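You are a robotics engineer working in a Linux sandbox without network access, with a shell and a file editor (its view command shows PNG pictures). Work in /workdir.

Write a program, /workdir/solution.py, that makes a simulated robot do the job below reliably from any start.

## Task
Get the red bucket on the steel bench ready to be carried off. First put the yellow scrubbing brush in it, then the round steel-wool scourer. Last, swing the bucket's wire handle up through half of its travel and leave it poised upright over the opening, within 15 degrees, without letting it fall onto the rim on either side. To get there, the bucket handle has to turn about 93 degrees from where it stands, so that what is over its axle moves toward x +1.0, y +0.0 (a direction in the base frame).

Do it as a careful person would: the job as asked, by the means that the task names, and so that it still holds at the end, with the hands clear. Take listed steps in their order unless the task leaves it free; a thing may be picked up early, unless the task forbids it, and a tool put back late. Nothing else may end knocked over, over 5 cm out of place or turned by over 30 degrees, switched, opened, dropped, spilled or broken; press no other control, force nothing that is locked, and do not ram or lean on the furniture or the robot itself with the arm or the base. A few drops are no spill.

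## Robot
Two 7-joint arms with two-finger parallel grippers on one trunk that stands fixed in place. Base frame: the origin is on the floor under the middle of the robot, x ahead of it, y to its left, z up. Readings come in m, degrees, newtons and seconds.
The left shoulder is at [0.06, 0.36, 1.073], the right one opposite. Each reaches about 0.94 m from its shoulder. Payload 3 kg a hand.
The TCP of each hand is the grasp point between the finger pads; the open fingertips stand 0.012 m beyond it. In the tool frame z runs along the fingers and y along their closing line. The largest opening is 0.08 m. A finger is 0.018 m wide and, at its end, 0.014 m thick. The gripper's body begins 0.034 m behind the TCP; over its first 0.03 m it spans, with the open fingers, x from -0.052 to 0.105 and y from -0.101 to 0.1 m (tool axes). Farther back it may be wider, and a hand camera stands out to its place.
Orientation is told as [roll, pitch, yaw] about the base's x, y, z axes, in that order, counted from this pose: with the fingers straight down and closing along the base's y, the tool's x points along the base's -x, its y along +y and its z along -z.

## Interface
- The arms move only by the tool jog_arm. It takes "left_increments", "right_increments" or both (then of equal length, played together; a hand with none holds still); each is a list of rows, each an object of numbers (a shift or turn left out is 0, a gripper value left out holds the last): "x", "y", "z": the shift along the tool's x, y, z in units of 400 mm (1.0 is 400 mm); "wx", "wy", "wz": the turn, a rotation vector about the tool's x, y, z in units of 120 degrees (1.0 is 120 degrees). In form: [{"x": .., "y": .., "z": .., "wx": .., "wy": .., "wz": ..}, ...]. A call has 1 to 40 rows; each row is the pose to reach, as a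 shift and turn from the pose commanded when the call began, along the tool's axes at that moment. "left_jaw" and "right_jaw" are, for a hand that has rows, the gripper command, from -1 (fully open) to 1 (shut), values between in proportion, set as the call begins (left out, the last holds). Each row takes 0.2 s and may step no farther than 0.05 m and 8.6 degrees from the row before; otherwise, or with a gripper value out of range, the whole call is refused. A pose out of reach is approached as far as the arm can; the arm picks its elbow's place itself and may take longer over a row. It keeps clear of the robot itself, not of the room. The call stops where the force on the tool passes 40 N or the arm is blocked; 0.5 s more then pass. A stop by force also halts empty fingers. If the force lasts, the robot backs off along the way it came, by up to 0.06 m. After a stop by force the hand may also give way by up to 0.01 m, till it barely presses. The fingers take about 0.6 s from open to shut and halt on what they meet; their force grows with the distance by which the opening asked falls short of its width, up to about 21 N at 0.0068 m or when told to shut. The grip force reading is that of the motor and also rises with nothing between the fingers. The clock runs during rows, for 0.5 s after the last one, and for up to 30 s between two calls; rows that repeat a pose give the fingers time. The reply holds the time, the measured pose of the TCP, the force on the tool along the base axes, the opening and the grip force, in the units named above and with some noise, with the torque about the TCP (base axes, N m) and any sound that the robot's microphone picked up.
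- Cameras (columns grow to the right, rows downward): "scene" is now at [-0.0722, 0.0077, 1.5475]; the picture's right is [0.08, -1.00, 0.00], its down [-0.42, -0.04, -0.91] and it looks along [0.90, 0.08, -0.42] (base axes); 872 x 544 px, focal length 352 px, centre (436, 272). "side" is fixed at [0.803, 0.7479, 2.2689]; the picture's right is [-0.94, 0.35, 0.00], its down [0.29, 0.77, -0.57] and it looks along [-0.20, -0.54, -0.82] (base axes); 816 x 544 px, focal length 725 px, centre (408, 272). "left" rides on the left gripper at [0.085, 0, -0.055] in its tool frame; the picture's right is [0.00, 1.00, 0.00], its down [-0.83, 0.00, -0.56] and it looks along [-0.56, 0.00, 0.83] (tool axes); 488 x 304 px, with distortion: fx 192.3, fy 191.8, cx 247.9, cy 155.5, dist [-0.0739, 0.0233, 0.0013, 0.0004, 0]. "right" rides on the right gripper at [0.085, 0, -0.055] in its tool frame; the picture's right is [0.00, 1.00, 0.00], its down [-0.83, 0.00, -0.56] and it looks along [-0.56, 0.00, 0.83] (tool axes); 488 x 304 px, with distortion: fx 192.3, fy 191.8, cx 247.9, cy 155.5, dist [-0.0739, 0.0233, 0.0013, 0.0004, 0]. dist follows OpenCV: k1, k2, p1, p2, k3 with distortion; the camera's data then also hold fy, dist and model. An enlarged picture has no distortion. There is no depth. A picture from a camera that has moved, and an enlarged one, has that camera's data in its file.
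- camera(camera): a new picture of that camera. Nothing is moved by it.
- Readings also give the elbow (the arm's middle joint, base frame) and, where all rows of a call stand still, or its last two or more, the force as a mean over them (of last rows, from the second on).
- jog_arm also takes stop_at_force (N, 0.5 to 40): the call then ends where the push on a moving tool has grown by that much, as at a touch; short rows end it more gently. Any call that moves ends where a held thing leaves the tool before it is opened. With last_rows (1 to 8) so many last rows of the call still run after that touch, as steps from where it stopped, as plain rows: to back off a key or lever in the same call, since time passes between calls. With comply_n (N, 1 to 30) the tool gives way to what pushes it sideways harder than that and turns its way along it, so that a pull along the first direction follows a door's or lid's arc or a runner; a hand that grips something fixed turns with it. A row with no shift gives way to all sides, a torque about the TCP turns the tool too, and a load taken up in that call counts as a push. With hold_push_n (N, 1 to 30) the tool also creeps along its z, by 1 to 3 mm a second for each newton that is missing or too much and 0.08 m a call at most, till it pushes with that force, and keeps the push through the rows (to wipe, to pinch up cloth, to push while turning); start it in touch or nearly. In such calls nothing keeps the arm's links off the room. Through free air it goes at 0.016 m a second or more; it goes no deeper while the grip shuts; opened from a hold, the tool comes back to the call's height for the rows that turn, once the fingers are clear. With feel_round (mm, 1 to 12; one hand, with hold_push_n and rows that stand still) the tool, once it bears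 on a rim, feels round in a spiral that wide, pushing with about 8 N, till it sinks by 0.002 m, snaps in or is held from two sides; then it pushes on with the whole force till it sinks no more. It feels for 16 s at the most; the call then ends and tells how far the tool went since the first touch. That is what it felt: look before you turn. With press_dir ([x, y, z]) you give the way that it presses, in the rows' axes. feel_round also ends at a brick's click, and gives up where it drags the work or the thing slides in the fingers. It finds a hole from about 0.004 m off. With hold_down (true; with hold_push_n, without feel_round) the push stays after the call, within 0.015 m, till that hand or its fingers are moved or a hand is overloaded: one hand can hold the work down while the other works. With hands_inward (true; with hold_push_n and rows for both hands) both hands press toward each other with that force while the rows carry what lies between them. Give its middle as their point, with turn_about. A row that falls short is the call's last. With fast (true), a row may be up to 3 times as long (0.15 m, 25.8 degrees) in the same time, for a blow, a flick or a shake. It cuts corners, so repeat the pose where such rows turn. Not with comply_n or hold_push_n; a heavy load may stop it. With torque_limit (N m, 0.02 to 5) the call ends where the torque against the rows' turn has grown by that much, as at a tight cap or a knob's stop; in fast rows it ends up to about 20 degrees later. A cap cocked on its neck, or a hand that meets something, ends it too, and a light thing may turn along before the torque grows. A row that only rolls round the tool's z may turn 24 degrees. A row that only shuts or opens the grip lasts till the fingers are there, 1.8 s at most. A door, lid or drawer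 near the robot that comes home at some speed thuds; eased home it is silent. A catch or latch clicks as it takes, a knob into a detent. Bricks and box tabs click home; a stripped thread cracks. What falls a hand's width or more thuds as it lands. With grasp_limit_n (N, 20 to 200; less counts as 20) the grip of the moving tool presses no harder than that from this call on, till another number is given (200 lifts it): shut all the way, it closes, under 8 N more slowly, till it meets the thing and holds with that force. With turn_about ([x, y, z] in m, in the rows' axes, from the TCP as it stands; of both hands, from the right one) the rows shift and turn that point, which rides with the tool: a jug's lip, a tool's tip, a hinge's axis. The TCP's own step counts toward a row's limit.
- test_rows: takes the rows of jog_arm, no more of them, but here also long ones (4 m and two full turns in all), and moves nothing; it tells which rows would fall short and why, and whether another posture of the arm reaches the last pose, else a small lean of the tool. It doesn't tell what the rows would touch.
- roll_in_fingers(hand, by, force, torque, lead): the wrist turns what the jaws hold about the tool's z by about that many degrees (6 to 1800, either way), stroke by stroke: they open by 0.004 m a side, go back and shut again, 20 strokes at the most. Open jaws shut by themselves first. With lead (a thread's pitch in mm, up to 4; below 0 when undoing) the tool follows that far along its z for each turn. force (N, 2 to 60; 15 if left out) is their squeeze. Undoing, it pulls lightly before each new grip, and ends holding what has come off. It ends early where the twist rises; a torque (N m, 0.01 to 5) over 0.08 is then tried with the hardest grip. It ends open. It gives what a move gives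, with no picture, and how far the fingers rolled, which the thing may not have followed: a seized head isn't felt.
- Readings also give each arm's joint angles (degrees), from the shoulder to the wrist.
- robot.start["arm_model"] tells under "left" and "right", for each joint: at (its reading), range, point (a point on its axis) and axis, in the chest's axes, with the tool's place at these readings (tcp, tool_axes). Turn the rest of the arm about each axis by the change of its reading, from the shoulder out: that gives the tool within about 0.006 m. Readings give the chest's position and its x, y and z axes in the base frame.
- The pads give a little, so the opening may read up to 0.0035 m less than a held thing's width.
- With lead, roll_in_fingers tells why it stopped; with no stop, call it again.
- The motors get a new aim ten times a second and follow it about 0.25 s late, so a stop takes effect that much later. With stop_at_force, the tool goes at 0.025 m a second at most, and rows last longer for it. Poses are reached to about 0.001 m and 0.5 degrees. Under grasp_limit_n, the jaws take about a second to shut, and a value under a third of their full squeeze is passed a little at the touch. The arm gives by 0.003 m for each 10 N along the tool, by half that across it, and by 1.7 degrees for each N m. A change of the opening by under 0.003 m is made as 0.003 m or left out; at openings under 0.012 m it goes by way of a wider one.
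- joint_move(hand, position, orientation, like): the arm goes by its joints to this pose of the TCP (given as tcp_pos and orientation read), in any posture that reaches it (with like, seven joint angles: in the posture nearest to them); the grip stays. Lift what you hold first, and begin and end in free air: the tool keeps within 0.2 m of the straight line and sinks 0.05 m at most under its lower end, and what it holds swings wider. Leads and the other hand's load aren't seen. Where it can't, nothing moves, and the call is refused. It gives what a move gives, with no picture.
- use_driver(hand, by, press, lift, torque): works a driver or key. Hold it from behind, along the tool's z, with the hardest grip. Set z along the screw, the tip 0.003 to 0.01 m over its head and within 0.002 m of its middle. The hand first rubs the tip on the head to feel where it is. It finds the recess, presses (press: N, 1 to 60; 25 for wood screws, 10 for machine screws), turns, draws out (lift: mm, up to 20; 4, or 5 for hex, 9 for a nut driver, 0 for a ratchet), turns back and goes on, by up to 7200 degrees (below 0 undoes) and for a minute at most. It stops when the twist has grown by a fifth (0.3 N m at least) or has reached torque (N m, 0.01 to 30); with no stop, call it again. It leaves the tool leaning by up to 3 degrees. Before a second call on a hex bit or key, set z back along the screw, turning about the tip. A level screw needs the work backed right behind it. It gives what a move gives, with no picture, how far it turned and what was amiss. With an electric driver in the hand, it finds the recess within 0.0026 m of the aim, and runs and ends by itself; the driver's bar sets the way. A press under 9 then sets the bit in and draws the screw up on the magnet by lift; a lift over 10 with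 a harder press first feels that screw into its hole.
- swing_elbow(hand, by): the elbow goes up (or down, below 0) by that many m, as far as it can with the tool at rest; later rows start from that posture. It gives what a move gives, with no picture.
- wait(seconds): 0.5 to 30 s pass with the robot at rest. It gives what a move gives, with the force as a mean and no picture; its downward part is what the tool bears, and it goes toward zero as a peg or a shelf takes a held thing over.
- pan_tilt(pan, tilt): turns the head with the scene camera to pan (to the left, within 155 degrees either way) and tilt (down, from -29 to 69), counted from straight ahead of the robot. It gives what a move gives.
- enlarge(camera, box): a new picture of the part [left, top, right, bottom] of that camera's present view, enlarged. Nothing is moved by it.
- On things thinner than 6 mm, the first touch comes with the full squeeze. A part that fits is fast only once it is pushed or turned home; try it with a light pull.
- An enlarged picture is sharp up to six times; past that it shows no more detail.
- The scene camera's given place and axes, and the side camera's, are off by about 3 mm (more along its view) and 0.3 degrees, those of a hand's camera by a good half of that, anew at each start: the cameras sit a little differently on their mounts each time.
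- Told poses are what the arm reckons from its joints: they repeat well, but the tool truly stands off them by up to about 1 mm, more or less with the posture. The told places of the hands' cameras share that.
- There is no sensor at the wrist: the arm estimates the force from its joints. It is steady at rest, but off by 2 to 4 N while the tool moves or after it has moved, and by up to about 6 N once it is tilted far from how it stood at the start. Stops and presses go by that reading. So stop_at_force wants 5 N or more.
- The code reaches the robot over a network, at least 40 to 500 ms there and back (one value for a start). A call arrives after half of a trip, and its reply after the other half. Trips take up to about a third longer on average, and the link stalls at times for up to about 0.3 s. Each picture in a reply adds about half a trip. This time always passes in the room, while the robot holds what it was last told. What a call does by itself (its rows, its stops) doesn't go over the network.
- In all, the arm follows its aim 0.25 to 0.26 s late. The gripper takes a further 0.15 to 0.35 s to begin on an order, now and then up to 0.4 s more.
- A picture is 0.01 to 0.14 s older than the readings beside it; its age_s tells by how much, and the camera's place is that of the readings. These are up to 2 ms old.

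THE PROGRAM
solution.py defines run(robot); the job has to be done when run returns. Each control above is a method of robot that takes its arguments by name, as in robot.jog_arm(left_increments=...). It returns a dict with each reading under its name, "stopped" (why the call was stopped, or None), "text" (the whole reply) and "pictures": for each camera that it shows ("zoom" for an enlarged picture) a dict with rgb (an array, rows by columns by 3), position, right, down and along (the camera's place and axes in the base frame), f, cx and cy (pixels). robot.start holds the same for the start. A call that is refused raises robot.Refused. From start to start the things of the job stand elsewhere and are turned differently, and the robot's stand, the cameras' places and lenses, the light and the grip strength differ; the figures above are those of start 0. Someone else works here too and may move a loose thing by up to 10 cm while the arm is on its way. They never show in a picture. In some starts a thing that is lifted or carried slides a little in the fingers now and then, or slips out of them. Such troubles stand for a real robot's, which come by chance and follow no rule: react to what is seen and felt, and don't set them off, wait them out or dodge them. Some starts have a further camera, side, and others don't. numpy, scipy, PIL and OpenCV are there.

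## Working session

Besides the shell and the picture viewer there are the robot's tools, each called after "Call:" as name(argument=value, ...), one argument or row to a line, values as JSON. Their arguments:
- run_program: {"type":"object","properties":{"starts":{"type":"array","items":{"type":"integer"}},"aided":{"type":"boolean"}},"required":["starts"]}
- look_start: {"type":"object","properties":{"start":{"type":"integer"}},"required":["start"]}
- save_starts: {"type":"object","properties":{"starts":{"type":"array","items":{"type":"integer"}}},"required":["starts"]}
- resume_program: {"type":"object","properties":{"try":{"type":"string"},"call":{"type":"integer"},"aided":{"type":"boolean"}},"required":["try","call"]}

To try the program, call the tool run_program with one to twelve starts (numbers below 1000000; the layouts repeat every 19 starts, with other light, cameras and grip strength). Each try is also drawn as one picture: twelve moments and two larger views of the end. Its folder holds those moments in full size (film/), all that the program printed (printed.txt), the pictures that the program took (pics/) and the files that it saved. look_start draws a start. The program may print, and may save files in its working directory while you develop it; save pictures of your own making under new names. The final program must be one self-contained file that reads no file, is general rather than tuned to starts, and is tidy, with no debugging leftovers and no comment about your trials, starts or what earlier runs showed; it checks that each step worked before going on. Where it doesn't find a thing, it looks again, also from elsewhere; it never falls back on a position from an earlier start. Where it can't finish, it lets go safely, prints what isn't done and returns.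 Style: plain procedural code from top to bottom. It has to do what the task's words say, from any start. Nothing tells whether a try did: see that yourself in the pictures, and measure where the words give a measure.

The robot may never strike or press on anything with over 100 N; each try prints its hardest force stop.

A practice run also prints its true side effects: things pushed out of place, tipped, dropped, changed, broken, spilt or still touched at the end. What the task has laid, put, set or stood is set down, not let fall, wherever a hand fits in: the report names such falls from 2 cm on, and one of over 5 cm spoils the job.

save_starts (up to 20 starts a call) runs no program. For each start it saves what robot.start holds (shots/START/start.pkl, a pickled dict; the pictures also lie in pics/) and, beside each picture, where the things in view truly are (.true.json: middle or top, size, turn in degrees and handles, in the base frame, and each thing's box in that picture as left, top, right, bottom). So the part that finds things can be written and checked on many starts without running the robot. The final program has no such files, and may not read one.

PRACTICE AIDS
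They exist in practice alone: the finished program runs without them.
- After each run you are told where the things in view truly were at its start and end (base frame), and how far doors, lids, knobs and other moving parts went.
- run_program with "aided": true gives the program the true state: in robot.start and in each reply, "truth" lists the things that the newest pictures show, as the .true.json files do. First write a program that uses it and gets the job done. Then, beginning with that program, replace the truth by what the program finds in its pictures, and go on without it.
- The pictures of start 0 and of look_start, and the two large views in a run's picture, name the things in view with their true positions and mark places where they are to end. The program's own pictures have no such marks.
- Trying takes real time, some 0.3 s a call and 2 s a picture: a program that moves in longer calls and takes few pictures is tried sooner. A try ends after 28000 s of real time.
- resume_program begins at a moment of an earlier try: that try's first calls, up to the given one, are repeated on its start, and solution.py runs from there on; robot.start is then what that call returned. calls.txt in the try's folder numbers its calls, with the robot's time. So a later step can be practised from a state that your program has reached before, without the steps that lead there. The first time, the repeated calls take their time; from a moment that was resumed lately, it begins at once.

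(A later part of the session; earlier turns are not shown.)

```bash
cd /workdir && wc -l solution.py dev/p*.py && cat dev/build.sh && grep -n "def shut_jaws" -A25 dev/p3_move.py && ls runs | tail -5
```

```text
  1231 solution.py
   199 dev/p1_head.py
   239 dev/p2_plan.py
    95 dev/p3_move.py
   138 dev/p4_see.py
   218 dev/p5_find.py
   342 dev/p6_job.py
     8 dev/pv.py
  2470 total
#!/bin/sh
# build.sh [final|drop]: joins the parts into solution.py; without "final" the logging wrapper is appended
cd /workdir/dev
cat p1_head.py p2_plan.py p3_move.py p4_see.py p5_find.py p6_job.py > ../solution.py
[ "$1" = final ] || cat z_log.py >> ../solution.py
[ "$1" = drop ] && cat z_drop.py >> ../solution.py
[ "$1" = shift ] && cat z_shift.py >> ../solution.py
python -m py_compile ../solution.py && python undefined.py
rm -rf ../__pycache__
8:def shut_jaws(job, hand):
9-    """Shut the jaws, with the arm giving way where that would press a thing onto the bench."""
10-    job["reading"] = job["robot"].jog_arm(**{hand + "_increments": [{}] * 6, hand + "_jaw": 1.0}, comply_n=15)
11-
12-
13-def glide(job, hand, positions, axes, step=0.025, guard=None):
14-    """Move the tool through these poses, stopping at a push of guard newtons. Tells whether it got to the last."""
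15-    poses = []
16-    here, facing = pose_of(job, hand)
17-    for position, attitude_there in zip(positions, axes):
18-        spin = Rot.from_matrix(facing.T @ attitude_there).as_rotvec()
19-        count = int(max(np.linalg.norm(position - here), 0.2 * np.linalg.norm(spin)) / step) + 1
20-        for part in np.arange(1, count + 1) / count:
21-            poses.append((here + part * (position - here), facing @ Rot.from_rotvec(part * spin).as_matrix()))
22-        here, facing = position, attitude_there
23-    options = {"stop_at_force": guard} if guard else {}
24-    for first in range(0, len(poses), 40):
25-        here, facing = pose_of(job, hand)
26-        rows = []
27-        for position, attitude_there in poses[first:first + 40]:
28-            shift = (position - here) @ facing / 0.4
29-            spin = Rot.from_matrix(facing.T @ attitude_there).as_rotvec(degrees=True) / 120
30-            rows.append(dict(zip(("x", "y", "z", "wx", "wy", "wz"), np.r_[shift, spin].tolist())))
31-        job["reading"] = job["robot"].jog_arm(**{hand + "_increments": rows}, **options)
32-        if job["reading"]["stopped"]:
33-            break
027_start84
028_start81
029_start81
030_start81
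031_start81
```

```bash
cd /workdir && sed -n 1,420p solution.py
```

```text
"""Put the brush and then the scourer into the bucket, and stand the bucket's handle upright."""
import warnings

import cv2
import numpy as np
from scipy.ndimage import map_coordinates
from scipy.optimize import least_squares
from scipy.spatial.transform import Rotation as Rot

BRUSH, SCOURER = "the brush", "the scourer"
HANDS = ("left", "right")

# Sizes of the things, in metres and radians. Heights count from the bench top.
RIM_HEIGHT = 0.265
RIM_RADIUS = 0.138
PIVOT_HEIGHT = 0.245
BAIL_RADIUS = 0.146
GRIP_RADIUS = 0.0105
BAIL_AT_REST = np.radians(93)
BRUSH_RESTS = ((0.0, 0.042), (1.85, 0.026), (-1.85, 0.026))  # its roll, and the height of its middle
PLATE_UNDERSIDE = -0.0166  # where its bristles begin, from its middle
SCOURER_RADIUS = 0.036
SCOURER_HEIGHT = 0.035
CLUTTER_HEIGHT = 0.1

# The robot. The hand camera's place and its right, down and along are in the tool frame.
JAW_SPAN = 0.08
FINGER_BALLS = 6
CAMERA_PLACE = np.array([0.085, 0.0, -0.055])
CAMERA_AXES = np.array([[0.0, 1.0, 0.0], [-0.83, 0.0, -0.56], [-0.56, 0.0, 0.83]])
PARKED = np.radians([-20.0, -25, 0, 105, 0, 90, -20])

LEAST_MATCH = {BRUSH: 0.3, SCOURER: 0.6}
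LEAST_MATCH_IN_BUCKET = 0.38
LIGHT_IN_BUCKET = np.float32([1.15, 1, 1])
GREATEST_FAULT = 0.025
SWING_OPENING = 0.07
SWING_SPARE_DEPTH = 0.004
STANDOFF = 0.06
TRAVEL_HEIGHT = 0.27
UPRIGHT_WITHIN = np.radians(7)
NO_BALLS = np.zeros((0, 4))
UP = np.array([0.0, 0.0, 1.0])
FINGERS_DOWN = np.diag([-1.0, 1.0, -1.0])


# ---------------------------------------------------------------- geometry

def unit(v):
    v = np.asarray(v, float)
    return v / np.linalg.norm(v, axis=-1, keepdims=True)


def level(angle):
    """The level unit vector that points at this angle from x."""
    return np.stack([np.cos(angle), np.sin(angle), 0 * angle], -1)


def turn(axis, angle):
    """Rotation matrices about one unit axis, by an angle or an array of angles."""
    x, y, z = axis
    cross = np.array([[0, -z, y], [z, 0, -x], [-y, x, 0]])
    angle = np.asarray(angle, float)[..., None, None]
    return np.eye(3) + np.sin(angle) * cross + (1 - np.cos(angle)) * (cross @ cross)


def attitude(heading, ahead, aside, yaw=0.0):
    """Tool axes: fingers down and turned by yaw, then leaning ahead and aside of the heading.

    With no yaw, the fingers close squarely on a level bar that lies along the heading.
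    """
    return (turn(UP, heading) @ turn((1, 0, 0), aside) @ turn((0, -1, 0), ahead)
            @ turn(UP, yaw) @ FINGERS_DOWN)


def ball_line(a, b, radius_a, radius_b, count):
    """Balls (x, y, z, radius) along a line."""
    return np.c_[np.linspace(a, b, count), np.linspace(radius_a, radius_b, count)]


def placed(balls, position, axes):
    return np.c_[balls[:, :3] @ axes.T + position, balls[:, 3]]


# ---------------------------------------------------------------- the arms

def hand_balls(opening):
    """The gripper, its camera and its fingers as balls in the tool frame; the pads come last."""
    balls = [[x * (1.0 if abs(y) > 0.06 else 1.6), y, z, 0.011] for x in (-0.011, 0.011)
             for y in np.linspace(-0.092, 0.092, 11) for z in (-0.045, -0.063, -0.081, -0.099)]
    balls += [[0, y, -0.122, 0.024] for y in np.linspace(-0.085, 0.085, 8)]
    balls += [[0, y, -0.145, 0.024] for y in (-0.08, -0.055, 0.055, 0.08)]
    balls += [[0.084, 0, -0.055, 0.024], [0.06, 0, -0.075, 0.012], [0.04, 0, -0.09, 0.012]]
    balls += [[-0.041, y, z, 0.013] for y in (-0.01, 0.01) for z in (-0.055, -0.075)]
    for out, z, radius in ((0.014, -0.022, 0.012), (0.009, -0.008, 0.01), (0.007, 0.004, 0.008)):
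        balls += [[0, side * (opening / 2 + out), z, radius] for side in (-1, 1)]
    return np.array(balls)


def arm_of(start, hand):
    """Joint axes and link balls of one arm in the base frame, at the model's own posture."""
    model = start["arm_model"][hand]
    chest, axes = np.array(start["chest position"]), np.array(start["chest axes"])
    point, axis = np.array(model["point"]) @ axes + chest, unit(np.array(model["axis"]) @ axes)
    tcp = np.array(model["tcp"]) @ axes + chest
    tool = Rot.from_matrix((np.array(model["tool_axes"]) @ axes).T).as_matrix()
    side = 1.0 if hand == "right" else -1.0
    elbow, wrist = point[3], point[4]
    fore, inner, back = side * axis[4], side * axis[5], -tool[:, 2]
    links = [
        (2, ball_line(point[0], point[2], 0.085, 0.07, 6)),
        (3, ball_line(elbow - 0.045 * axis[3], elbow + 0.045 * axis[3], 0.07, 0.07, 3)),
        (3, ball_line(wrist - 0.39 * fore, wrist - 0.22 * fore, 0.064, 0.059, 7)),
        (4, ball_line(wrist - 0.2 * fore + 0.01 * inner, wrist + 0.065 * inner, 0.056, 0.05, 10)),
        (4, ball_line(wrist - 0.16 * fore + 0.06 * inner, wrist + 0.085 * inner, 0.04, 0.05, 8)),
        (5, ball_line(wrist - 0.008 * inner, wrist + 0.04 * inner, 0.051, 0.052, 4)),
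        (5, ball_line(wrist, tcp + 0.207 * back, 0.05, 0.048, 5)),
        (5, ball_line(tcp + 0.14 * back, tcp + 0.25 * back, 0.046, 0.05, 6)),
    ]
    return {"side": side, "at": np.radians(model["at"]), "limits": np.radians(model["range"]),
            "point": point, "axis": axis, "tcp": tcp, "tool": tool, "links": links}


def pose_of(job, hand):
    reading = job["reading"]
    turned = Rot.from_euler("xyz", reading[hand + "_orientation"], degrees=True).as_matrix()
    return np.array(reading[hand + "_tcp_pos"]), turned @ FINGERS_DOWN


def posture_of(job, hand):
    return np.radians(job["reading"][hand + "_joint angles"])


def opening_of(job, hand):
    return job["reading"][hand + "_width"]


def chain(arm, q):
    """For each joint and posture, the turn and shift of its link from the model's own posture."""
    axes, shift = np.eye(3)[None], np.zeros(3)
    turns, shifts = [], []
    for j in range(7):
        own = turn(arm["axis"][j], q[:, j] - arm["at"][j])
        shift = shift + (axes @ (arm["point"][j] - own @ arm["point"][j])[..., None])[..., 0]
        axes = axes @ own
        turns.append(axes)
        shifts.append(shift)
    return np.array(turns), np.array(shifts)


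def tool_pose(arm, q):
    turns, shifts = chain(arm, q)
    return turns[6] @ arm["tcp"] + shifts[6], turns[6] @ arm["tool"]


def arm_balls(arm, q, tool_balls):
    """Centres (posture, ball, xyz) and radii of the whole arm; the tool's balls come last."""
    turns, shifts = chain(arm, q)
    parts = arm["links"] + [(6, placed(tool_balls, arm["tcp"], arm["tool"]))]
    centres = [balls[:, :3] @ turns[j].transpose(0, 2, 1) + shifts[j][:, None] for j, balls in parts]
    return np.concatenate(centres, 1), np.concatenate([balls[:, 3] for _, balls in parts])


def solve(arm, positions, axes, q, steps, swivel=None):
    """The postures that least motion leads to from q, and how far they miss their poses.

    swivel, if given, is how far the elbow's axis is to be tipped out of the level.
    """
    for step in range(steps + 1):
        turns, shifts = chain(arm, q)
        tcp, tool = turns[6] @ arm["tcp"] + shifts[6], turns[6] @ arm["tool"]
        miss = np.c_[positions - tcp, 0.3 * Rot.from_matrix(axes @ tool.transpose(0, 2, 1)).as_rotvec()]
        if step == steps:
            return q, np.linalg.norm(miss, axis=1)
        spins = np.einsum("jnab,jb->nja", turns, arm["axis"])
        points = np.einsum("jnab,jb->nja", turns, arm["point"]) + shifts.transpose(1, 0, 2)
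        effect = np.concatenate([np.cross(spins, tcp[:, None] - points), 0.3 * spins], 2)
        if swivel is not None:
            tipping = np.cross(spins, spins[:, 3:4])[:, :, 2:] * (np.arange(7) < 3)[:, None]
            effect = np.concatenate([effect, 0.2 * arm["side"] * tipping], 2)
            miss = np.c_[miss, 0.2 * (swivel - arm["side"] * spins[:, 3, 2])]
        square = effect.transpose(0, 2, 1) @ effect + 2e-5 * np.eye(effect.shape[2])
        change = (effect @ np.linalg.solve(square, miss[..., None]))[..., 0]
        q = q + change * np.minimum(1, 0.5 / (np.abs(change).max(1, keepdims=True) + 1e-9))
        q[:, 3] = np.maximum(q[:, 3], np.radians(31))


def postures_for(arm, positions, axes, swivel):
    """Elbow-up postures for these poses."""
    reach = positions - arm["point"][0]
    q = np.tile(np.radians([0.0, 30, 0, 85, 0, 70, 0]), (len(positions), 1))
    q[:, 0] = arm["side"] * np.arctan2(reach[:, 1], reach[:, 0])
    rest = tool_pose(arm, q)[1].transpose(0, 2, 1) @ axes
    q[:, 6] = arm["side"] * np.arctan2(rest[:, 1, 0] - rest[:, 0, 1], rest[:, 0, 0] + rest[:, 1, 1])
    q = solve(arm, positions, axes, q, 9, swivel)[0]
    middle = arm["limits"].mean(1)
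    return (q - middle + np.pi) % (2 * np.pi) - np.pi + middle


# ---------------------------------------------------------------- planning

def bail_direction(bucket, angle):
    """From the pivot toward the grip; the angle counts from upright toward the handle's resting side."""
    angle = np.asarray(angle, float)[..., None]
    return np.sin(angle) * level(bucket["facing"]) + np.cos(angle) * UP


def grip_point(bucket, angle):
    return bucket["foot"] + PIVOT_HEIGHT * UP + BAIL_RADIUS * bail_direction(bucket, angle)


def gaps(centres, radii, bucket, with_bail):
    """The distance of each ball from the bench top, and from the bucket."""
    offset = centres - bucket["foot"]
    out, z = np.hypot(offset[..., 0], offset[..., 1]), offset[..., 2]
    wall_z = np.clip(z, 0, RIM_HEIGHT - 0.007)
    wall = np.hypot(out - 0.102 - 0.108 * wall_z, z - wall_z) - 0.002
    lip = np.hypot(out - RIM_RADIUS + 0.005, z - RIM_HEIGHT + 0.006) - 0.007
    nearest = np.minimum(wall, lip)
    if with_bail:
        offset = offset - PIVOT_HEIGHT * UP
        across = offset @ bail_direction(bucket, bucket["bail"] + np.pi / 2)
        within = np.sqrt(np.maximum((offset ** 2).sum(-1) - across ** 2, 0))
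        nearest = np.minimum(nearest, np.hypot(within - BAIL_RADIUS, across) - GRIP_RADIUS)
    return z - radii, nearest - radii


def faults(arm, q, tool_balls, bucket, margin, with_bail=True):
    """By how much each posture comes too near the bucket, the bench or a joint's end.

    The fingers, which have to go close to things, get less margin than the rest.
    """
    centres, radii = arm_balls(arm, q, tool_balls)
    bench, pail = gaps(centres, radii, bucket, with_bail)
    links = len(radii) - len(tool_balls)
    margins = np.full(len(radii), margin)
    margins[-FINGER_BALLS:] = 0.004
    room = np.minimum(q - arm["limits"][:, 0], arm["limits"][:, 1] - q).min(1)
    return (np.maximum(margins - pail, 0).max(1)
            + np.maximum(0.7 * margins - bench, 0).max(1)
            + np.maximum(0.8 * CLUTTER_HEIGHT - bench[:, :links].min(1), 0)
            + 0.05 * np.maximum(np.radians(6) - room, 0)
            + 0.05 * np.maximum(np.radians(40) - q[:, 3], 0))


def follow(arm, positions, axes, q, order):
    """Postures along tracks (track, pose, ...) walked in this order from q, and the worst misses."""
    postures, worst = np.zeros(positions.shape[:2] + (7,)), 0
    for k in order:
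        q, miss = solve(arm, positions[:, k], axes[:, k], q, 2)
        postures[:, k], worst = q, np.maximum(worst, miss)
    return postures, np.maximum(worst - 0.001, 0)


def search(price, low, high):
    """The values between low and high with the lowest price, found by differential evolution."""
    random = np.random.default_rng(0)
    values = random.uniform(low, high, (1200, len(low)))
    values = values[np.argsort(price(values))[:60]]
    prices = price(values)
    for _ in range(120):
        leaders = values[random.choice(np.argsort(prices)[:12], len(values))]
        step = leaders - values + random.permutation(values) - random.permutation(values)
        step *= random.uniform(0.3, 0.9, (len(values), 1)) * (random.random(values.shape) < 0.9)
        varied = np.clip(values + step, low, high)
        new_prices = price(varied)
        better = new_prices < prices
        values[better], prices[better] = varied[better], new_prices[better]
    return values[[np.argmin(prices)]]


def best_track(job, hand, shape, low, high, tool_balls, margin, with_bail=True):
    """The cheapest clear track of a family.

    shape(values) gives the positions, axes and price of one track for each row of values.
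    The elbow's swivel is searched along with them.
    """
    arm, now = job["arms"][hand], posture_of(job, hand)

    def judge(values):
        positions, axes, price = shape(values[:, :-1])
        count, length = positions.shape[:2]
        q = postures_for(arm, positions[:, -1], axes[:, -1], values[:, -1])
        q, miss = follow(arm, positions, axes, q, range(length - 1, -1, -1))
        fault = faults(arm, q.reshape(-1, 7), tool_balls, job["bucket"], margin, with_bail).reshape(count, length)
        fault = fault.max(1) + miss + 0.2 * fault.mean(1)
        wrist_turn = np.abs(q[:, 0] - now)[:, [4, 6]].sum(1)
        return price + 0.02 * values[:, -1] ** 2 + 0.003 * wrist_turn + 20 * fault, fault, positions, axes, q

    best = search(lambda values: judge(values)[0], low + [-0.6], high + [0.6])
    track = dict(zip(("price", "fault", "positions", "axes", "q"), (x[0] for x in judge(best))))
    return dict(track, hand=hand)


def from_shoulder(job, hand, point):
    return point - job["arms"][hand]["point"][0]


def heading_to(job, hand, point):
    x, y, _ = from_shoulder(job, hand, point)
    return np.arctan2(y, x)


def hang_of(balls, axes):
    """How far the lowest of these tool balls hangs below the TCP, for each attitude."""
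    return (balls[:, 3] - axes[..., 2, :] @ balls[:, :3].T).max(-1)


def out_of_sight(positions, axes, targets, bucket):
    """How badly the hand's camera, at each of these poses, would fail to show its target."""
    camera = positions + axes @ CAMERA_PLACE
    right, down, along = (unit(targets - camera)[:, None] @ axes @ CAMERA_AXES.T)[:, 0].T
    sight_line = np.linspace(camera, targets, 24)[:-3]
    return (np.maximum(np.abs(np.arctan2(down, along) + 0.15) - 0.25, 0) + np.maximum(np.abs(right) - 0.5, 0)
            + 10 * np.maximum(0.025 - gaps(sight_line, 0, bucket, False)[1].min(0), 0))


def plan_look(job, hand, target):
    """A pose from which the hand's camera looks down on a target, from well above it."""
    bucket, heading, tool_balls = job["bucket"], heading_to(job, hand, target), hand_balls(JAW_SPAN)

    def shape(values):
        yaw, ahead, aside, along, across, height = values.T
        axes = attitude(heading, ahead, aside, yaw)
        camera = target + along[:, None] * level(heading) + across[:, None] * level(heading + np.pi / 2)
        camera[:, 2] = bucket["foot"][2] + height
        positions = camera - axes @ CAMERA_PLACE
        lowest = positions[:, 2] - bucket["foot"][2] - hang_of(tool_balls, axes)
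        price = (out_of_sight(positions, axes, target, bucket) + np.hypot(along, across) + 0.1 * height
                 + 5 * np.maximum(RIM_HEIGHT + 0.06 - lowest, 0) + 5 * np.maximum(target[2] + 0.22 - camera[:, 2], 0))
        return positions[:, None], axes[:, None], price

    low, high = [-np.pi, -0.5, -0.5, -0.2, -0.15, 0.42], [np.pi, 0.9, 0.5, 0.03, 0.15, 0.62]
    return best_track(job, hand, shape, low, high, tool_balls, 0.03)


def plan_grasp(job, hand, grasp, blocked):
    """A track from above the bucket's height down to a grasp; its last three poses run straight.

    Attitudes in which the hand was blocked before are avoided.
    """
    bucket, heading = job["bucket"], heading_to(job, hand, grasp["point"])
    tool_balls = hand_balls(grasp["opening"])
    upper = np.r_[np.linspace(1, 0, 7), 0, 0]
    straight = np.r_[np.ones(7), 0.5, 0]
    aside_price = 2.0 if grasp["bar"] is None else 0.25

    def shape(values):
        yaw, ahead, aside, slant, slide, top_along, top_across, top_ahead, top_aside = values.T[..., None]
        if grasp["bar"] is not None:
            yaw = grasp["bar"] + np.pi * (yaw < 0)
        final = attitude(yaw, ahead, aside)[:, 0]
        lean = attitude(heading, top_ahead * upper, top_aside * upper) @ attitude(heading, 0, 0).T
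        axes = lean @ final[:, None]
        point = grasp["point"] + slide * level(yaw[:, 0])
        near = point + STANDOFF * unit((1 - slant) * UP - slant * final[:, :, 2])
        load, sizes = (grasp["balls"][:, :3] - point[:, None]) @ final, grasp["balls"][:, 3]
        load_hang = (sizes - (load @ axes[:, 0, 2, :, None])[..., 0]).max(1)
        top = point + top_along * level(heading) + top_across * level(heading + np.pi / 2)
        top[:, 2] = bucket["foot"][2] + RIM_HEIGHT + 0.03 + np.maximum(hang_of(tool_balls, axes[:, 0]), load_hang)
        positions = (point[:, None] + straight[:, None] * (near - point)[:, None]
                     + upper[:, None] * (top - near)[:, None])
        price = (0.1 * ahead ** 2 + aside_price * aside ** 2 + 0.003 * (1 - slant) + 5 * np.abs(slide)
                 + 0.02 * (top_ahead ** 2 + top_aside ** 2) + 0.5 * (top_along ** 2 + top_across ** 2))[:, 0]
        body_height = point[:, 2] - bucket["foot"][2] - hang_of(tool_balls[:-FINGER_BALLS], final)
        price += 0.5 * np.maximum(CLUTTER_HEIGHT - body_height, 0)
        price += 0.3 * out_of_sight(top, axes[:, 0], point, bucket)
        for other in blocked:
            price += 0.3 * np.maximum(0.9 - Rot.from_matrix(other.T @ final).magnitude(), 0)
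        carried = load[:, None] @ axes.transpose(0, 1, 3, 2) + positions[:, :, None]
        load_gap = gaps(carried, sizes, bucket, True)[1].min(2)
        return positions, axes, price + 10 * np.maximum(0.015 - load_gap[:, :-3], 0).max(1)

    low = [-np.pi, -0.8, -0.55, 0, -0.007, -0.22, -0.15, -0.3, -0.4]
    high = [np.pi, 0.8, 0.55, 1, 0.007, 0.05, 0.15, 0.6, 0.4]
    return best_track(job, hand, shape, low, high, tool_balls, 0.013)


def plan_lowering(job, hand, load):
    """A track from over the rim to as deep in the bucket as the arm and its load have room.

    It ends beside the ridge of what already lies there, so that the load is not left balanced on it.
    """
    bucket = job["bucket"]
    heading = heading_to(job, hand, bucket["foot"])
    tool_balls = np.vstack([load, hand_balls(0.06)])
    part = np.linspace(0, 1, 10)

    def shape(values):
        along, across, height, ahead, aside, yaw, top_along, top_across, top_ahead, bend = values.T[..., None]
        eased = part + bend * part * (1 - part)
        axes = attitude(heading, top_ahead + (ahead - top_ahead) * eased, aside, yaw)
        top = RIM_HEIGHT + 0.03 + hang_of(tool_balls, axes[:, :1])
        positions = (bucket["foot"] + (top + (height - top) * part)[..., None] * UP
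                     + (top_along + (along - top_along) * part)[..., None] * level(heading)
                     + (top_across + (across - top_across) * part)[..., None] * level(heading + np.pi / 2))
        ends = load[:, :3] @ axes[:, -1].transpose(0, 2, 1) + positions[:, -1:] - bucket["foot"]
        outside = np.maximum(np.hypot(ends[..., 0], ends[..., 1]) + load[:, 3] - 0.1, 0).max(1)
        middle = ends.mean(1)
        beside = np.linalg.norm(middle[:, None, :2] - job["ridge"][:, :2], axis=2).min(1, initial=0.025)
        price = middle[:, 2] + 2 * outside + 3 * (0.025 - beside)
        price += 0.02 * (ahead ** 2 + aside ** 2 + top_ahead ** 2)[:, 0]
        return positions, axes, price

    low = [-0.08, -0.06, 0.03, -0.3, -0.45, -np.pi, -0.14, -0.05, -0.1, -0.8]
    high = [0.06, 0.06, 0.3, 0.8, 0.45, np.pi, 0.03, 0.05, 1.1, 0.8]
    return best_track(job, hand, shape, low, high, tool_balls, 0.012)


def plan_swing(job, hand):
    """A track that brings a finger under the grip and carries the grip up to upright on its pad.

    Its first four poses come up to the grip, its last two draw the fingers off it. The finger is given
    some depth to spare: too deep it only nudges the bucket, too shallow it would let the handle fall.
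    """
    bucket = job["bucket"]
    part = np.r_[0, 0, 0, np.linspace(0, 1, 13), 1, 1]
    angle = bucket["bail"] * (1 - part)
    back = np.r_[0.11, 0.075, 0.04, np.interp(np.abs(angle[3:-2]), np.radians([45, 65]), [0, 0.003]), 0.002, 0.05]
    slack = SWING_OPENING / 2 - GRIP_RADIUS - np.r_[np.full(4, 0.006), np.zeros(12), 0.015, 0.025]
```

```bash
cd /workdir && sed -n 420,830p solution.py
```

```text
    slack = SWING_OPENING / 2 - GRIP_RADIUS - np.r_[np.full(4, 0.006), np.zeros(12), 0.015, 0.025]
    travel = bail_direction(bucket, angle - np.sign(bucket["bail"]) * np.pi / 2)

    def shape(values):
        flip, first, last, first_skew, last_skew = values.T[..., None]
        side = np.where(flip < 0, -1, 1)
        off_radial = first + (last - first) * part ** 2
        skew = first_skew + (last_skew - first_skew) * part
        axes = attitude(bucket["facing"] + side * np.pi / 2, skew, side * (angle + off_radial))
        lifting = axes[..., 1] * np.sign((axes[..., 1] * travel).sum(-1, keepdims=True))
        positions = grip_point(bucket, angle) - back[:, None] * axes[..., 2] + slack[:, None] * lifting
        price = 0.2 * (first + 0.45) ** 2 + 0.05 * last ** 2 + 0.1 * first_skew ** 2 + 0.03 * last_skew ** 2
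        return positions, axes, price[:, 0]

    low, high = [-1, -0.7, 0.0, -0.3, -0.45], [1, 0.8, 0.85, 0.3, 0.45]
    track = best_track(job, hand, shape, low, high, hand_balls(SWING_OPENING), 0.012, with_bail=False)
    return dict(track, positions=track["positions"] + SWING_SPARE_DEPTH * track["axes"][..., 2])


# ---------------------------------------------------------------- moving

def open_jaws(job, hand, opening):
    jaw = 1 - 2 * opening / JAW_SPAN
    job["reading"] = job["robot"].jog_arm(**{hand + "_increments": [{}] * 5, hand + "_jaw": jaw})


def shut_jaws(job, hand):
    """Shut the jaws, with the arm giving way where that would press a thing onto the bench."""
    job["reading"] = job["robot"].jog_arm(**{hand + "_increments": [{}] * 6, hand + "_jaw": 1.0}, comply_n=15)


def glide(job, hand, positions, axes, step=0.025, guard=None):
    """Move the tool through these poses, stopping at a push of guard newtons. Tells whether it got to the last."""
    poses = []
    here, facing = pose_of(job, hand)
    for position, attitude_there in zip(positions, axes):
        spin = Rot.from_matrix(facing.T @ attitude_there).as_rotvec()
        count = int(max(np.linalg.norm(position - here), 0.2 * np.linalg.norm(spin)) / step) + 1
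        for part in np.arange(1, count + 1) / count:
            poses.append((here + part * (position - here), facing @ Rot.from_rotvec(part * spin).as_matrix()))
        here, facing = position, attitude_there
    options = {"stop_at_force": guard} if guard else {}
    for first in range(0, len(poses), 40):
        here, facing = pose_of(job, hand)
        rows = []
        for position, attitude_there in poses[first:first + 40]:
            shift = (position - here) @ facing / 0.4
            spin = Rot.from_matrix(facing.T @ attitude_there).as_rotvec(degrees=True) / 120
            rows.append(dict(zip(("x", "y", "z", "wx", "wy", "wz"), np.r_[shift, spin].tolist())))
        job["reading"] = job["robot"].jog_arm(**{hand + "_increments": rows}, **options)
        if job["reading"]["stopped"]:
            break
    return np.linalg.norm(pose_of(job, hand)[0] - positions[-1]) < 0.007


def hop(job, hand, q, splits=3):
    """Move by the joints, in shorter moves where a long one is refused. Tells whether the arm got there."""
    position, axes = (x[0] for x in tool_pose(job["arms"][hand], q[None]))
    with warnings.catch_warnings():
        warnings.simplefilter("ignore")
        angles = Rot.from_matrix(axes @ FINGERS_DOWN).as_euler("xyz", degrees=True)
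    try:
        job["reading"] = job["robot"].joint_move(hand=hand, position=position.tolist(),
                                                 orientation=angles.tolist(), like=np.degrees(q).tolist())
    except job["robot"].Refused:
        half_way = (posture_of(job, hand) + q) / 2
        return splits > 0 and hop(job, hand, half_way, splits - 1) and hop(job, hand, q, splits - 1)
    return not job["reading"]["stopped"] and np.linalg.norm(pose_of(job, hand)[0] - position) < 0.015


def travel(job, hand, goal, load=NO_BALLS):
    """Go to a posture through free air, by way of a higher one where the direct way is too low."""
    arm, start, bucket = job["arms"][hand], posture_of(job, hand), job["bucket"]
    tool_balls = np.vstack([load, hand_balls(JAW_SPAN)])
    part = np.linspace(0, 1, 12)[:, None]

    def price(bends):
        via = ((start + goal) / 2 + bends)[:, None]
        q = np.concatenate([start + part * (via - start), via + part * (goal - via)], 1)
        centres, radii = arm_balls(arm, q.reshape(-1, 7), tool_balls)
        bench, pail = (gap.reshape(q.shape[:2] + (-1,)) for gap in gaps(centres, radii, bucket, True))
        lowest, nearest = bench[..., -len(tool_balls):].min(2), pail.min(2)
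        too_low = np.minimum(lowest[:, [0, -1]].min(1) - 0.01, TRAVEL_HEIGHT) - lowest.min(1)
        too_near = np.minimum(nearest[:, [0, -1]].min(1) - 0.002, 0.03) - nearest.min(1)
        beyond = np.maximum(arm["limits"][:, 0] + 0.05 - via, via - arm["limits"][:, 1] + 0.05).max((1, 2))
        return np.linalg.norm(bends, axis=1) + 100 * np.maximum([too_low, too_near, beyond], 0).sum(0)

    if np.abs(goal - start).max() < 0.05:
        return True
    bend = np.zeros((1, 7))
    if bucket is not None and price(bend)[0] > 0:
        bend = search(price, [-0.5] * 7, [0.5] * 7)
    via = (start + goal) / 2 + bend[0]
    if bend.any() or np.abs(goal - start).max() > 1.5:
        return hop(job, hand, via) and hop(job, hand, goal)
    return hop(job, hand, goal)


def retreat(job, track):
    """Go back along a track to its first pose, from wherever on it the hand is."""
    nearest = np.argmin(np.linalg.norm(track["positions"] - pose_of(job, track["hand"])[0], axis=1))
    back = np.arange(max(nearest - 1, 0), -1, -1)
    glide(job, track["hand"], track["positions"][back], track["axes"][back])


def park(job, hands=HANDS):
    for hand in hands:
        travel(job, hand, PARKED)


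def other_than(hand):
    return "right" if hand == "left" else "left"


# ---------------------------------------------------------------- pictures

def prepared(picture, cast=None):
    """The picture with its camera's matrices, and its colours freed of the camera's cast."""
    rgb = cv2.GaussianBlur(picture["rgb"].astype(np.float32), (0, 0), 0.7) + 1
    if cast is None:
        pixels = rgb[::3, ::3].reshape(-1, 3)
        grey = pixels[(pixels.min(1) > 0.8 * pixels.max(1)) & (pixels.max(1) > 60) & (pixels.max(1) < 235)]
        cast = np.median(grey / grey.mean(1, keepdims=True), 0) if len(grey) > 0.1 * len(pixels) else 1
    lens = np.array([[picture["f"], 0, picture["cx"] - 0.5],
                     [0, picture.get("fy") or picture["f"], picture["cy"] - 0.5], [0, 0, 1]])
    dist = picture.get("dist")
    return {"rgb": rgb / cast, "cast": cast, "unused": np.zeros(rgb.shape[:2], bool), "lens": lens,
            "dist": np.zeros(5) if dist is None else np.array(dist, float),
            "position": np.array(picture["position"], float),
            "axes": np.array([picture["right"], picture["down"], picture["along"]], float)}


def pixels_of(view, points):
    """Where points show in the picture; those far out of view are put outside it."""
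    local = (points - view["position"]) @ view["axes"].T
    x, y = (local[..., k] / np.maximum(local[..., 2], 1e-3) for k in (0, 1))
    k1, k2, p1, p2, k3 = view["dist"]
    square = np.minimum(x * x + y * y, 4.0)
    radial = 1 + square * (k1 + square * (k2 + square * k3))
    x, y = (x * radial + 2 * p1 * x * y + p2 * (square + 2 * x * x),
            y * radial + p1 * (square + 2 * y * y) + 2 * p2 * x * y)
    return np.clip(np.stack([x, y], -1) * np.diag(view["lens"])[:2] + view["lens"][:2, 2], -5000, 5000)


def rays_of(view, pixels):
    flat = cv2.undistortPoints(np.array(pixels, float).reshape(-1, 1, 2), view["lens"], view["dist"])[:, 0]
    return unit(np.c_[flat, np.ones(len(flat))] @ view["axes"])


def middle_ray(view, blob):
    return rays_of(view, np.argwhere(blob).mean(0)[::-1])[0]


def values_at(view, images, points):
    """Each image's values where these points show; nan outside the picture and on the robot's own fingers."""
    column, row = np.moveaxis(pixels_of(view, points), -1, 0)
    return [map_coordinates(np.where(view["unused"], np.nan, image), [row, column], order=1, cval=np.nan)
            for image in images]


def red_mask(view):
    red, green, blue = np.moveaxis(view["rgb"], -1, 0)
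    return ((green + blue < 1.15 * red) & (np.abs(green - blue) < 0.17 * (red - np.minimum(green, blue)) + 2)
            & (red > 25))


def yellow_mask(view):
    red, green, blue = np.moveaxis(view["rgb"], -1, 0)
    return (green - blue > 0.24 * green + 3) & (green - blue > 0.42 * (red - blue)) & (green < 1.06 * red)


def blobs_of(mask, least):
    """The mask's larger patches, the largest first."""
    mask = cv2.morphologyEx(mask.astype(np.uint8), cv2.MORPH_OPEN, np.ones((3, 3), np.uint8))
    joined = cv2.dilate(mask, np.ones((5, 5), np.uint8))
    count, labels = cv2.connectedComponents(joined)
    areas = np.bincount(labels[mask > 0], minlength=count)
    return [(labels == k) & (mask > 0) for k in np.argsort(-areas)[:6] if areas[k] >= least]


def outline_of(view, blob, bulging=False):
    """Rays along a patch's edges, but for those at the picture's border and at the fingers.

    Of a bulging body, edges deep within its hull are left out too: they belong to what is in front of it.
    """
    blob = cv2.morphologyEx(blob.astype(np.uint8), cv2.MORPH_CLOSE, np.ones((3, 3), np.uint8))
    unused = np.pad(view["unused"][3:-3, 3:-3], 3, constant_values=True)
    if bulging:
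        hull = cv2.fillConvexPoly(np.zeros_like(blob), cv2.convexHull(cv2.findNonZero(blob)), 1)
        unused |= cv2.distanceTransform(hull, cv2.DIST_L2, 3) > 6
    doubled = cv2.resize(blob, None, fx=2, fy=2, interpolation=cv2.INTER_NEAREST)
    pixels = np.vstack(cv2.findContours(doubled, cv2.RETR_LIST, cv2.CHAIN_APPROX_NONE)[0])[:, 0]
    pixels = pixels[~unused[pixels[:, 1] // 2, pixels[:, 0] // 2]]
    return rays_of(view, pixels[::len(pixels) // 200 + 1] / 2 - 0.25) if len(pixels) > 20 else np.zeros((0, 3))


def outline_misses(view, rays, parts):
    """By how far each ray passes outside (+) or through (-) a body made of convex parts."""
    misses = []
    for points in parts:
        offset = points - view["position"]
        along = unit(offset.mean(0))
        across = unit(np.cross(along, (0.3, 0.9, 0.1)))
        flat = offset @ np.c_[across, np.cross(along, across)] / np.maximum(offset @ along, 1e-3)[:, None]
        corners = offset[cv2.convexHull(flat.astype(np.float32), returnPoints=False)[:, 0]]
        normals = unit(np.cross(corners, np.roll(corners, -1, 0)) + 1e-15)
        normals *= -np.sign(normals @ along)[:, None]
        misses.append((rays @ normals.T * np.linalg.norm(corners, axis=1)).max(1))
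    return np.min(misses, 0)


def fit_outlines(sights, misses_of, first, hold, scales):
    """The values at which a body's outline runs along the seen ones, given as (view, rays), and the misfit.

    hold tells how strongly each value is kept at its first guess. Rays that miss by far have no say;
    the misfit, from 0 to 1, is about their share.
    """
    def residuals(change, scale):
        miss = np.concatenate([misses_of(view, rays, first + change) for view, rays in sights]) / scale
        return np.r_[miss / np.sqrt(1 + miss ** 2), hold * change]

    change = np.zeros(len(first))
    for scale in scales:
        fit = least_squares(residuals, change, args=(scale,), x_scale=scale, max_nfev=12, ftol=1e-3)
        change = fit.x
    return first + change, np.mean(fit.fun[:-len(first)] ** 2)


def drawn(view, parts):
    """The pixels that a body made of convex parts covers."""
    mask = np.zeros(view["rgb"].shape[:2], np.uint8)
    for points in parts:
        cv2.fillConvexPoly(mask, cv2.convexHull(np.rint(pixels_of(view, points)).astype(np.int32)), 1)
    return mask > 0


def ring(radius, height, count=48):
    return radius * level(np.arange(count) * 2 * np.pi / count) + height * UP


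def globe(radii):
    """Points on an ellipsoid with these half axes."""
    rises = np.radians([-70, -35, 0, 35, 70])
    return np.array(radii) * np.vstack([ring(np.cos(rise), np.sin(rise), 12) for rise in rises])


def grid_round(middle, radius, step):
    """Level spots, a step apart, that fill a circle."""
    x, y = (v.ravel() for v in np.meshgrid(*[np.arange(-radius, radius + step / 2, step)] * 2))
    return middle + np.c_[x, y, np.zeros(x.size)][np.hypot(x, y) <= radius]


# ---------------------------------------------------------------- recognising the things

def bucket_parts(foot):
    lip = np.vstack([ring(RIM_RADIUS + 0.001, RIM_HEIGHT - 0.01), ring(RIM_RADIUS - 0.001, RIM_HEIGHT - 0.001)])
    wall = np.vstack([ring(0.101, 0.002), ring(0.128, RIM_HEIGHT - 0.015)])
    return [foot + lip, foot + wall]


def bucket_misses(view, rays, foot):
    return outline_misses(view, rays, bucket_parts(foot))


def spot_bucket(view):
    """The foot of the bucket from a picture that shows all of it, or None."""
    fits = []
    for blob in blobs_of(red_mask(view), 800)[:3]:
        rays = outline_of(view, blob, bulging=True)
        if len(rays) > 50:
            distance = view["lens"][0, 0] * np.sqrt(0.085 / blob.sum())
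            first = view["position"] + distance * middle_ray(view, blob) - 0.55 * RIM_HEIGHT * UP
            fits.append(fit_outlines([(view, rays)], bucket_misses, first, 0, (0.05, 0.015, 0.004)))
    foot, misfit = min(fits, key=lambda fit: fit[1], default=(None, 1))
    return foot if misfit < 0.35 else None


def fit_bucket(views, near, height_free=False):
    """The foot of the bucket, about where it was, from pictures that may show it only in part, or None."""
    sights = []
    for view in views:
        expected = drawn(view, bucket_parts(near))
        blobs = [blob for blob in blobs_of(red_mask(view), 800) if expected[blob].mean() > 0.3]
        rays = outline_of(view, np.any(blobs, 0), bulging=True) if blobs else []
        if len(rays) > 50:
            sights.append((view, rays))
    if not sights:
        return None
    hold, scales = np.array([1, 1, 1 if height_free else 1e4]), (0.015, 0.004 * len(sights) ** 0.7)
    fits = [fit_outlines(sights, bucket_misses, first, hold, scales)
            for first in np.vstack([near, near + ring(0.03, 0, 5), near + ring(0.08, 0, 9)])]
    foot, misfit = min(fits, key=lambda fit: fit[1] + 0.15 * (np.linalg.norm(fit[0] - near) > 0.015))
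    return foot if misfit < 0.55 else None


def grip_scores(view, foot, facings, bails):
    """How much a white bar shows at the place of the handle's grip, for each facing and angle."""
    middle = grip_point({"foot": foot, "facing": facings}, bails)
    axis = level(facings + np.pi / 2)
    along = middle + np.multiply.outer([-0.056, -0.037, -0.02, 0, 0.02, 0.037, 0.056], axis)
    sideways = GRIP_RADIUS * unit(np.cross(axis, along - view["position"]))
    points = along + np.multiply.outer([-1.6, -0.6, 0.6, 1.6], sideways)
    white = values_at(view, [np.log(view["rgb"].min(2) + 20)], points)[0]
    steps = np.vstack([white[1, 1:-1] - white[0, 1:-1], white[2, 1:-1] - white[3, 1:-1],
                       white[1:3, 1] - white[1:3, 0], white[1:3, -2] - white[1:3, -1]])
    return np.nan_to_num(np.tanh(steps / 0.2)).mean(0)


def fit_handle(view, foot, facings, bails, likely):
    """The handle's facing and angle, among those given, that the picture bears out, or None.

    Of two angles that it bears out about as well, the one nearer to the likely angle is taken.
    """
    facings, bails = (x.ravel() for x in np.meshgrid(facings, bails))
    scores = grip_scores(view, foot, facings, bails)
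    best = np.argmax(scores - 0.08 * np.abs(bails - likely))
    near = (np.abs(facings - facings[best]) < 0.15) & (np.abs(bails - bails[best]) < 0.15)
    facing, bail = np.average([facings, bails], 1, np.exp((scores - scores[best]) / 0.03) * near)
    return {"facing": facing, "bail": bail} if scores[best] > 0.6 else None


def axes_of(thing):
    return turn(UP, thing["yaw"]) @ turn((1, 0, 0), thing["roll"])


def brush_shape():
    """The convex parts of the brush's yellow body and of its bristles, round its middle; its nose is toward x."""
    edge = ((-0.079, 0.014), (-0.071, 0.022), (0.036, 0.03), (0.06, 0.023), (0.08, 0.003))
    arch = ((-0.0644, -0.002), (-0.0634, 0.0206), (-0.053, 0.034), (0.035, 0.034), (0.0486, 0.018), (0.0506, -0.002))
    outline = [(x, side * y) for x, y in edge for side in (-1, 1)]
    plate = np.array([(x, y, z) for x, y in outline for z in (PLATE_UNDERSIDE, -0.006)])
    bristles = np.array([(0.87 * x, 0.8 * y, z) for x, y in outline for z in (-0.042, PLATE_UNDERSIDE)])
    knots = [(x, 0, z) + globe((0.0114, 0.0134, 0.0105)) for x, z in arch]
    return [plate] + [np.vstack(ends) for ends in zip(knots, knots[1:])], [bristles]


BRUSH_SHAPE = brush_shape()


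def brush_parts(brush):
    axes = axes_of(brush)
    return [[points @ axes.T + brush["middle"] for points in parts] for parts in BRUSH_SHAPE]


def fit_brush(view, blob, rays, guess, scales):
    """The brush's pose, from a guess on, in which its outline best runs along the rays of a yellow patch."""
    def brush_at(values):
        return {"middle": values[:3], "yaw": values[3] / 0.08, "roll": guess["roll"]}

    def body_and_cover(brush):
        body, bristles = brush_parts(brush)
        from_below = (view["position"] - brush["middle"]) @ axes_of(brush)[:, 2] < PLATE_UNDERSIDE
        return body, bristles if from_below else []

    def misses_of(view, rays, values):
        body, cover = body_and_cover(brush_at(values))
        misses = outline_misses(view, rays, body)
        return np.maximum(misses, -outline_misses(view, rays, cover)) if cover else misses

    first, hold = np.r_[guess["middle"], 0.08 * guess["yaw"]], np.array([0, 0, 1e3, 0])
    values, misfit = fit_outlines([(view, rays)], misses_of, first, hold, scales)
    body, cover = body_and_cover(brush_at(values))
    shown, blob = drawn(view, body) & ~drawn(view, cover) & ~view["unused"], blob & ~view["unused"]
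    overlap = (shown & blob).sum() / max((shown | blob).sum(), 1)
    return dict(brush_at(values), match=overlap - 0.5 * misfit - 0.03 * abs(guess["roll"]))


def brush_fits(view, near, within, expected):
    """The ways in which the brush may stand or lie on the level of a place, within that reach of it."""
    blobs, fine, fits = blobs_of(yellow_mask(view), 40), (0.006, 0.003), []
    for blob in blobs:
        ray, rays = middle_ray(view, blob), outline_of(view, blob)
        distance = (near[2] + 0.045 - view["position"][2]) / min(ray[2], -0.05)
        middle = view["position"] + distance * ray
        area = blob.sum() * (distance / view["lens"][0, 0]) ** 2
        if len(rays) < 20 or not 0.0015 < area < 0.04 or np.linalg.norm((middle - near)[:2]) > within:
            continue
        for roll, height in BRUSH_RESTS:
            guesses = [{"middle": np.r_[middle[:2], near[2] + height], "yaw": yaw, "roll": roll}
                       for yaw in np.arange(8) * np.pi / 4]
            rough = [fit_brush(view, blob, rays[::3], guess, [0.012]) for guess in guesses]
            rough.sort(key=lambda fit: -fit["match"])
            fits += [fit_brush(view, blob, rays, guess, fine) for guess in rough[:3]]
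    if expected:
        region = drawn(view, brush_parts(expected)[0])
        blob = np.any([np.zeros_like(region)] + [blob for blob in blobs if region[blob].mean() > 0.3], 0)
        rays = outline_of(view, blob) if blob.any() else []
        if len(rays) >= 20:
            fits.append(fit_brush(view, blob, rays, expected, fine))
    return fits


def scourer_scores(view, spots):
    """How much each spot shows a grey patch of the scourer's shape, rougher and darker than what is round it.

    The score is nan where too little of the patch is in view.
    """
    bright = np.log(view["rgb"].max(2) + 8)
    rough = np.log(np.sqrt(np.abs(cv2.cornerMinEigenVal(bright, 5))) + 0.008)
    colour = np.ptp(view["rgb"], axis=2) / (view["rgb"].max(2) + 15)
    radii = np.array([SCOURER_RADIUS, SCOURER_RADIUS, 0.6 * SCOURER_HEIGHT])
    sight = unit((spots - view["position"]) / radii)
    across = unit(np.cross(sight, (0.7, 0.7, 0.01)))
    rim = (ring(1, 0, 16)[:, :2] @ np.stack([across, np.cross(sight, across)], 1)) * radii
    blur = 3.5 * np.linalg.norm(spots - view["position"], axis=1) / view["lens"][0, 0] / SCOURER_RADIUS
    inner = spots[:, None] + np.multiply.outer([0.55, 0.72, 0.9], rim)
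    outer = spots[:, None] + (np.array([1.06, 1.2])[:, None] + blur)[..., None, None] * rim
    bright_in, rough_in, colour_in = values_at(view, [bright, rough, colour], inner)
    bright_out, rough_out, colour_out = values_at(view, [bright, rough, colour], outer)
    spokes = (np.clip(np.sort(rough_in, 0)[:2].mean(0) - rough_out.mean(0), -0.5, 1.5)
              + np.clip(bright_out.mean(0) - bright_in.mean(0), -0.4, 0.3)
```

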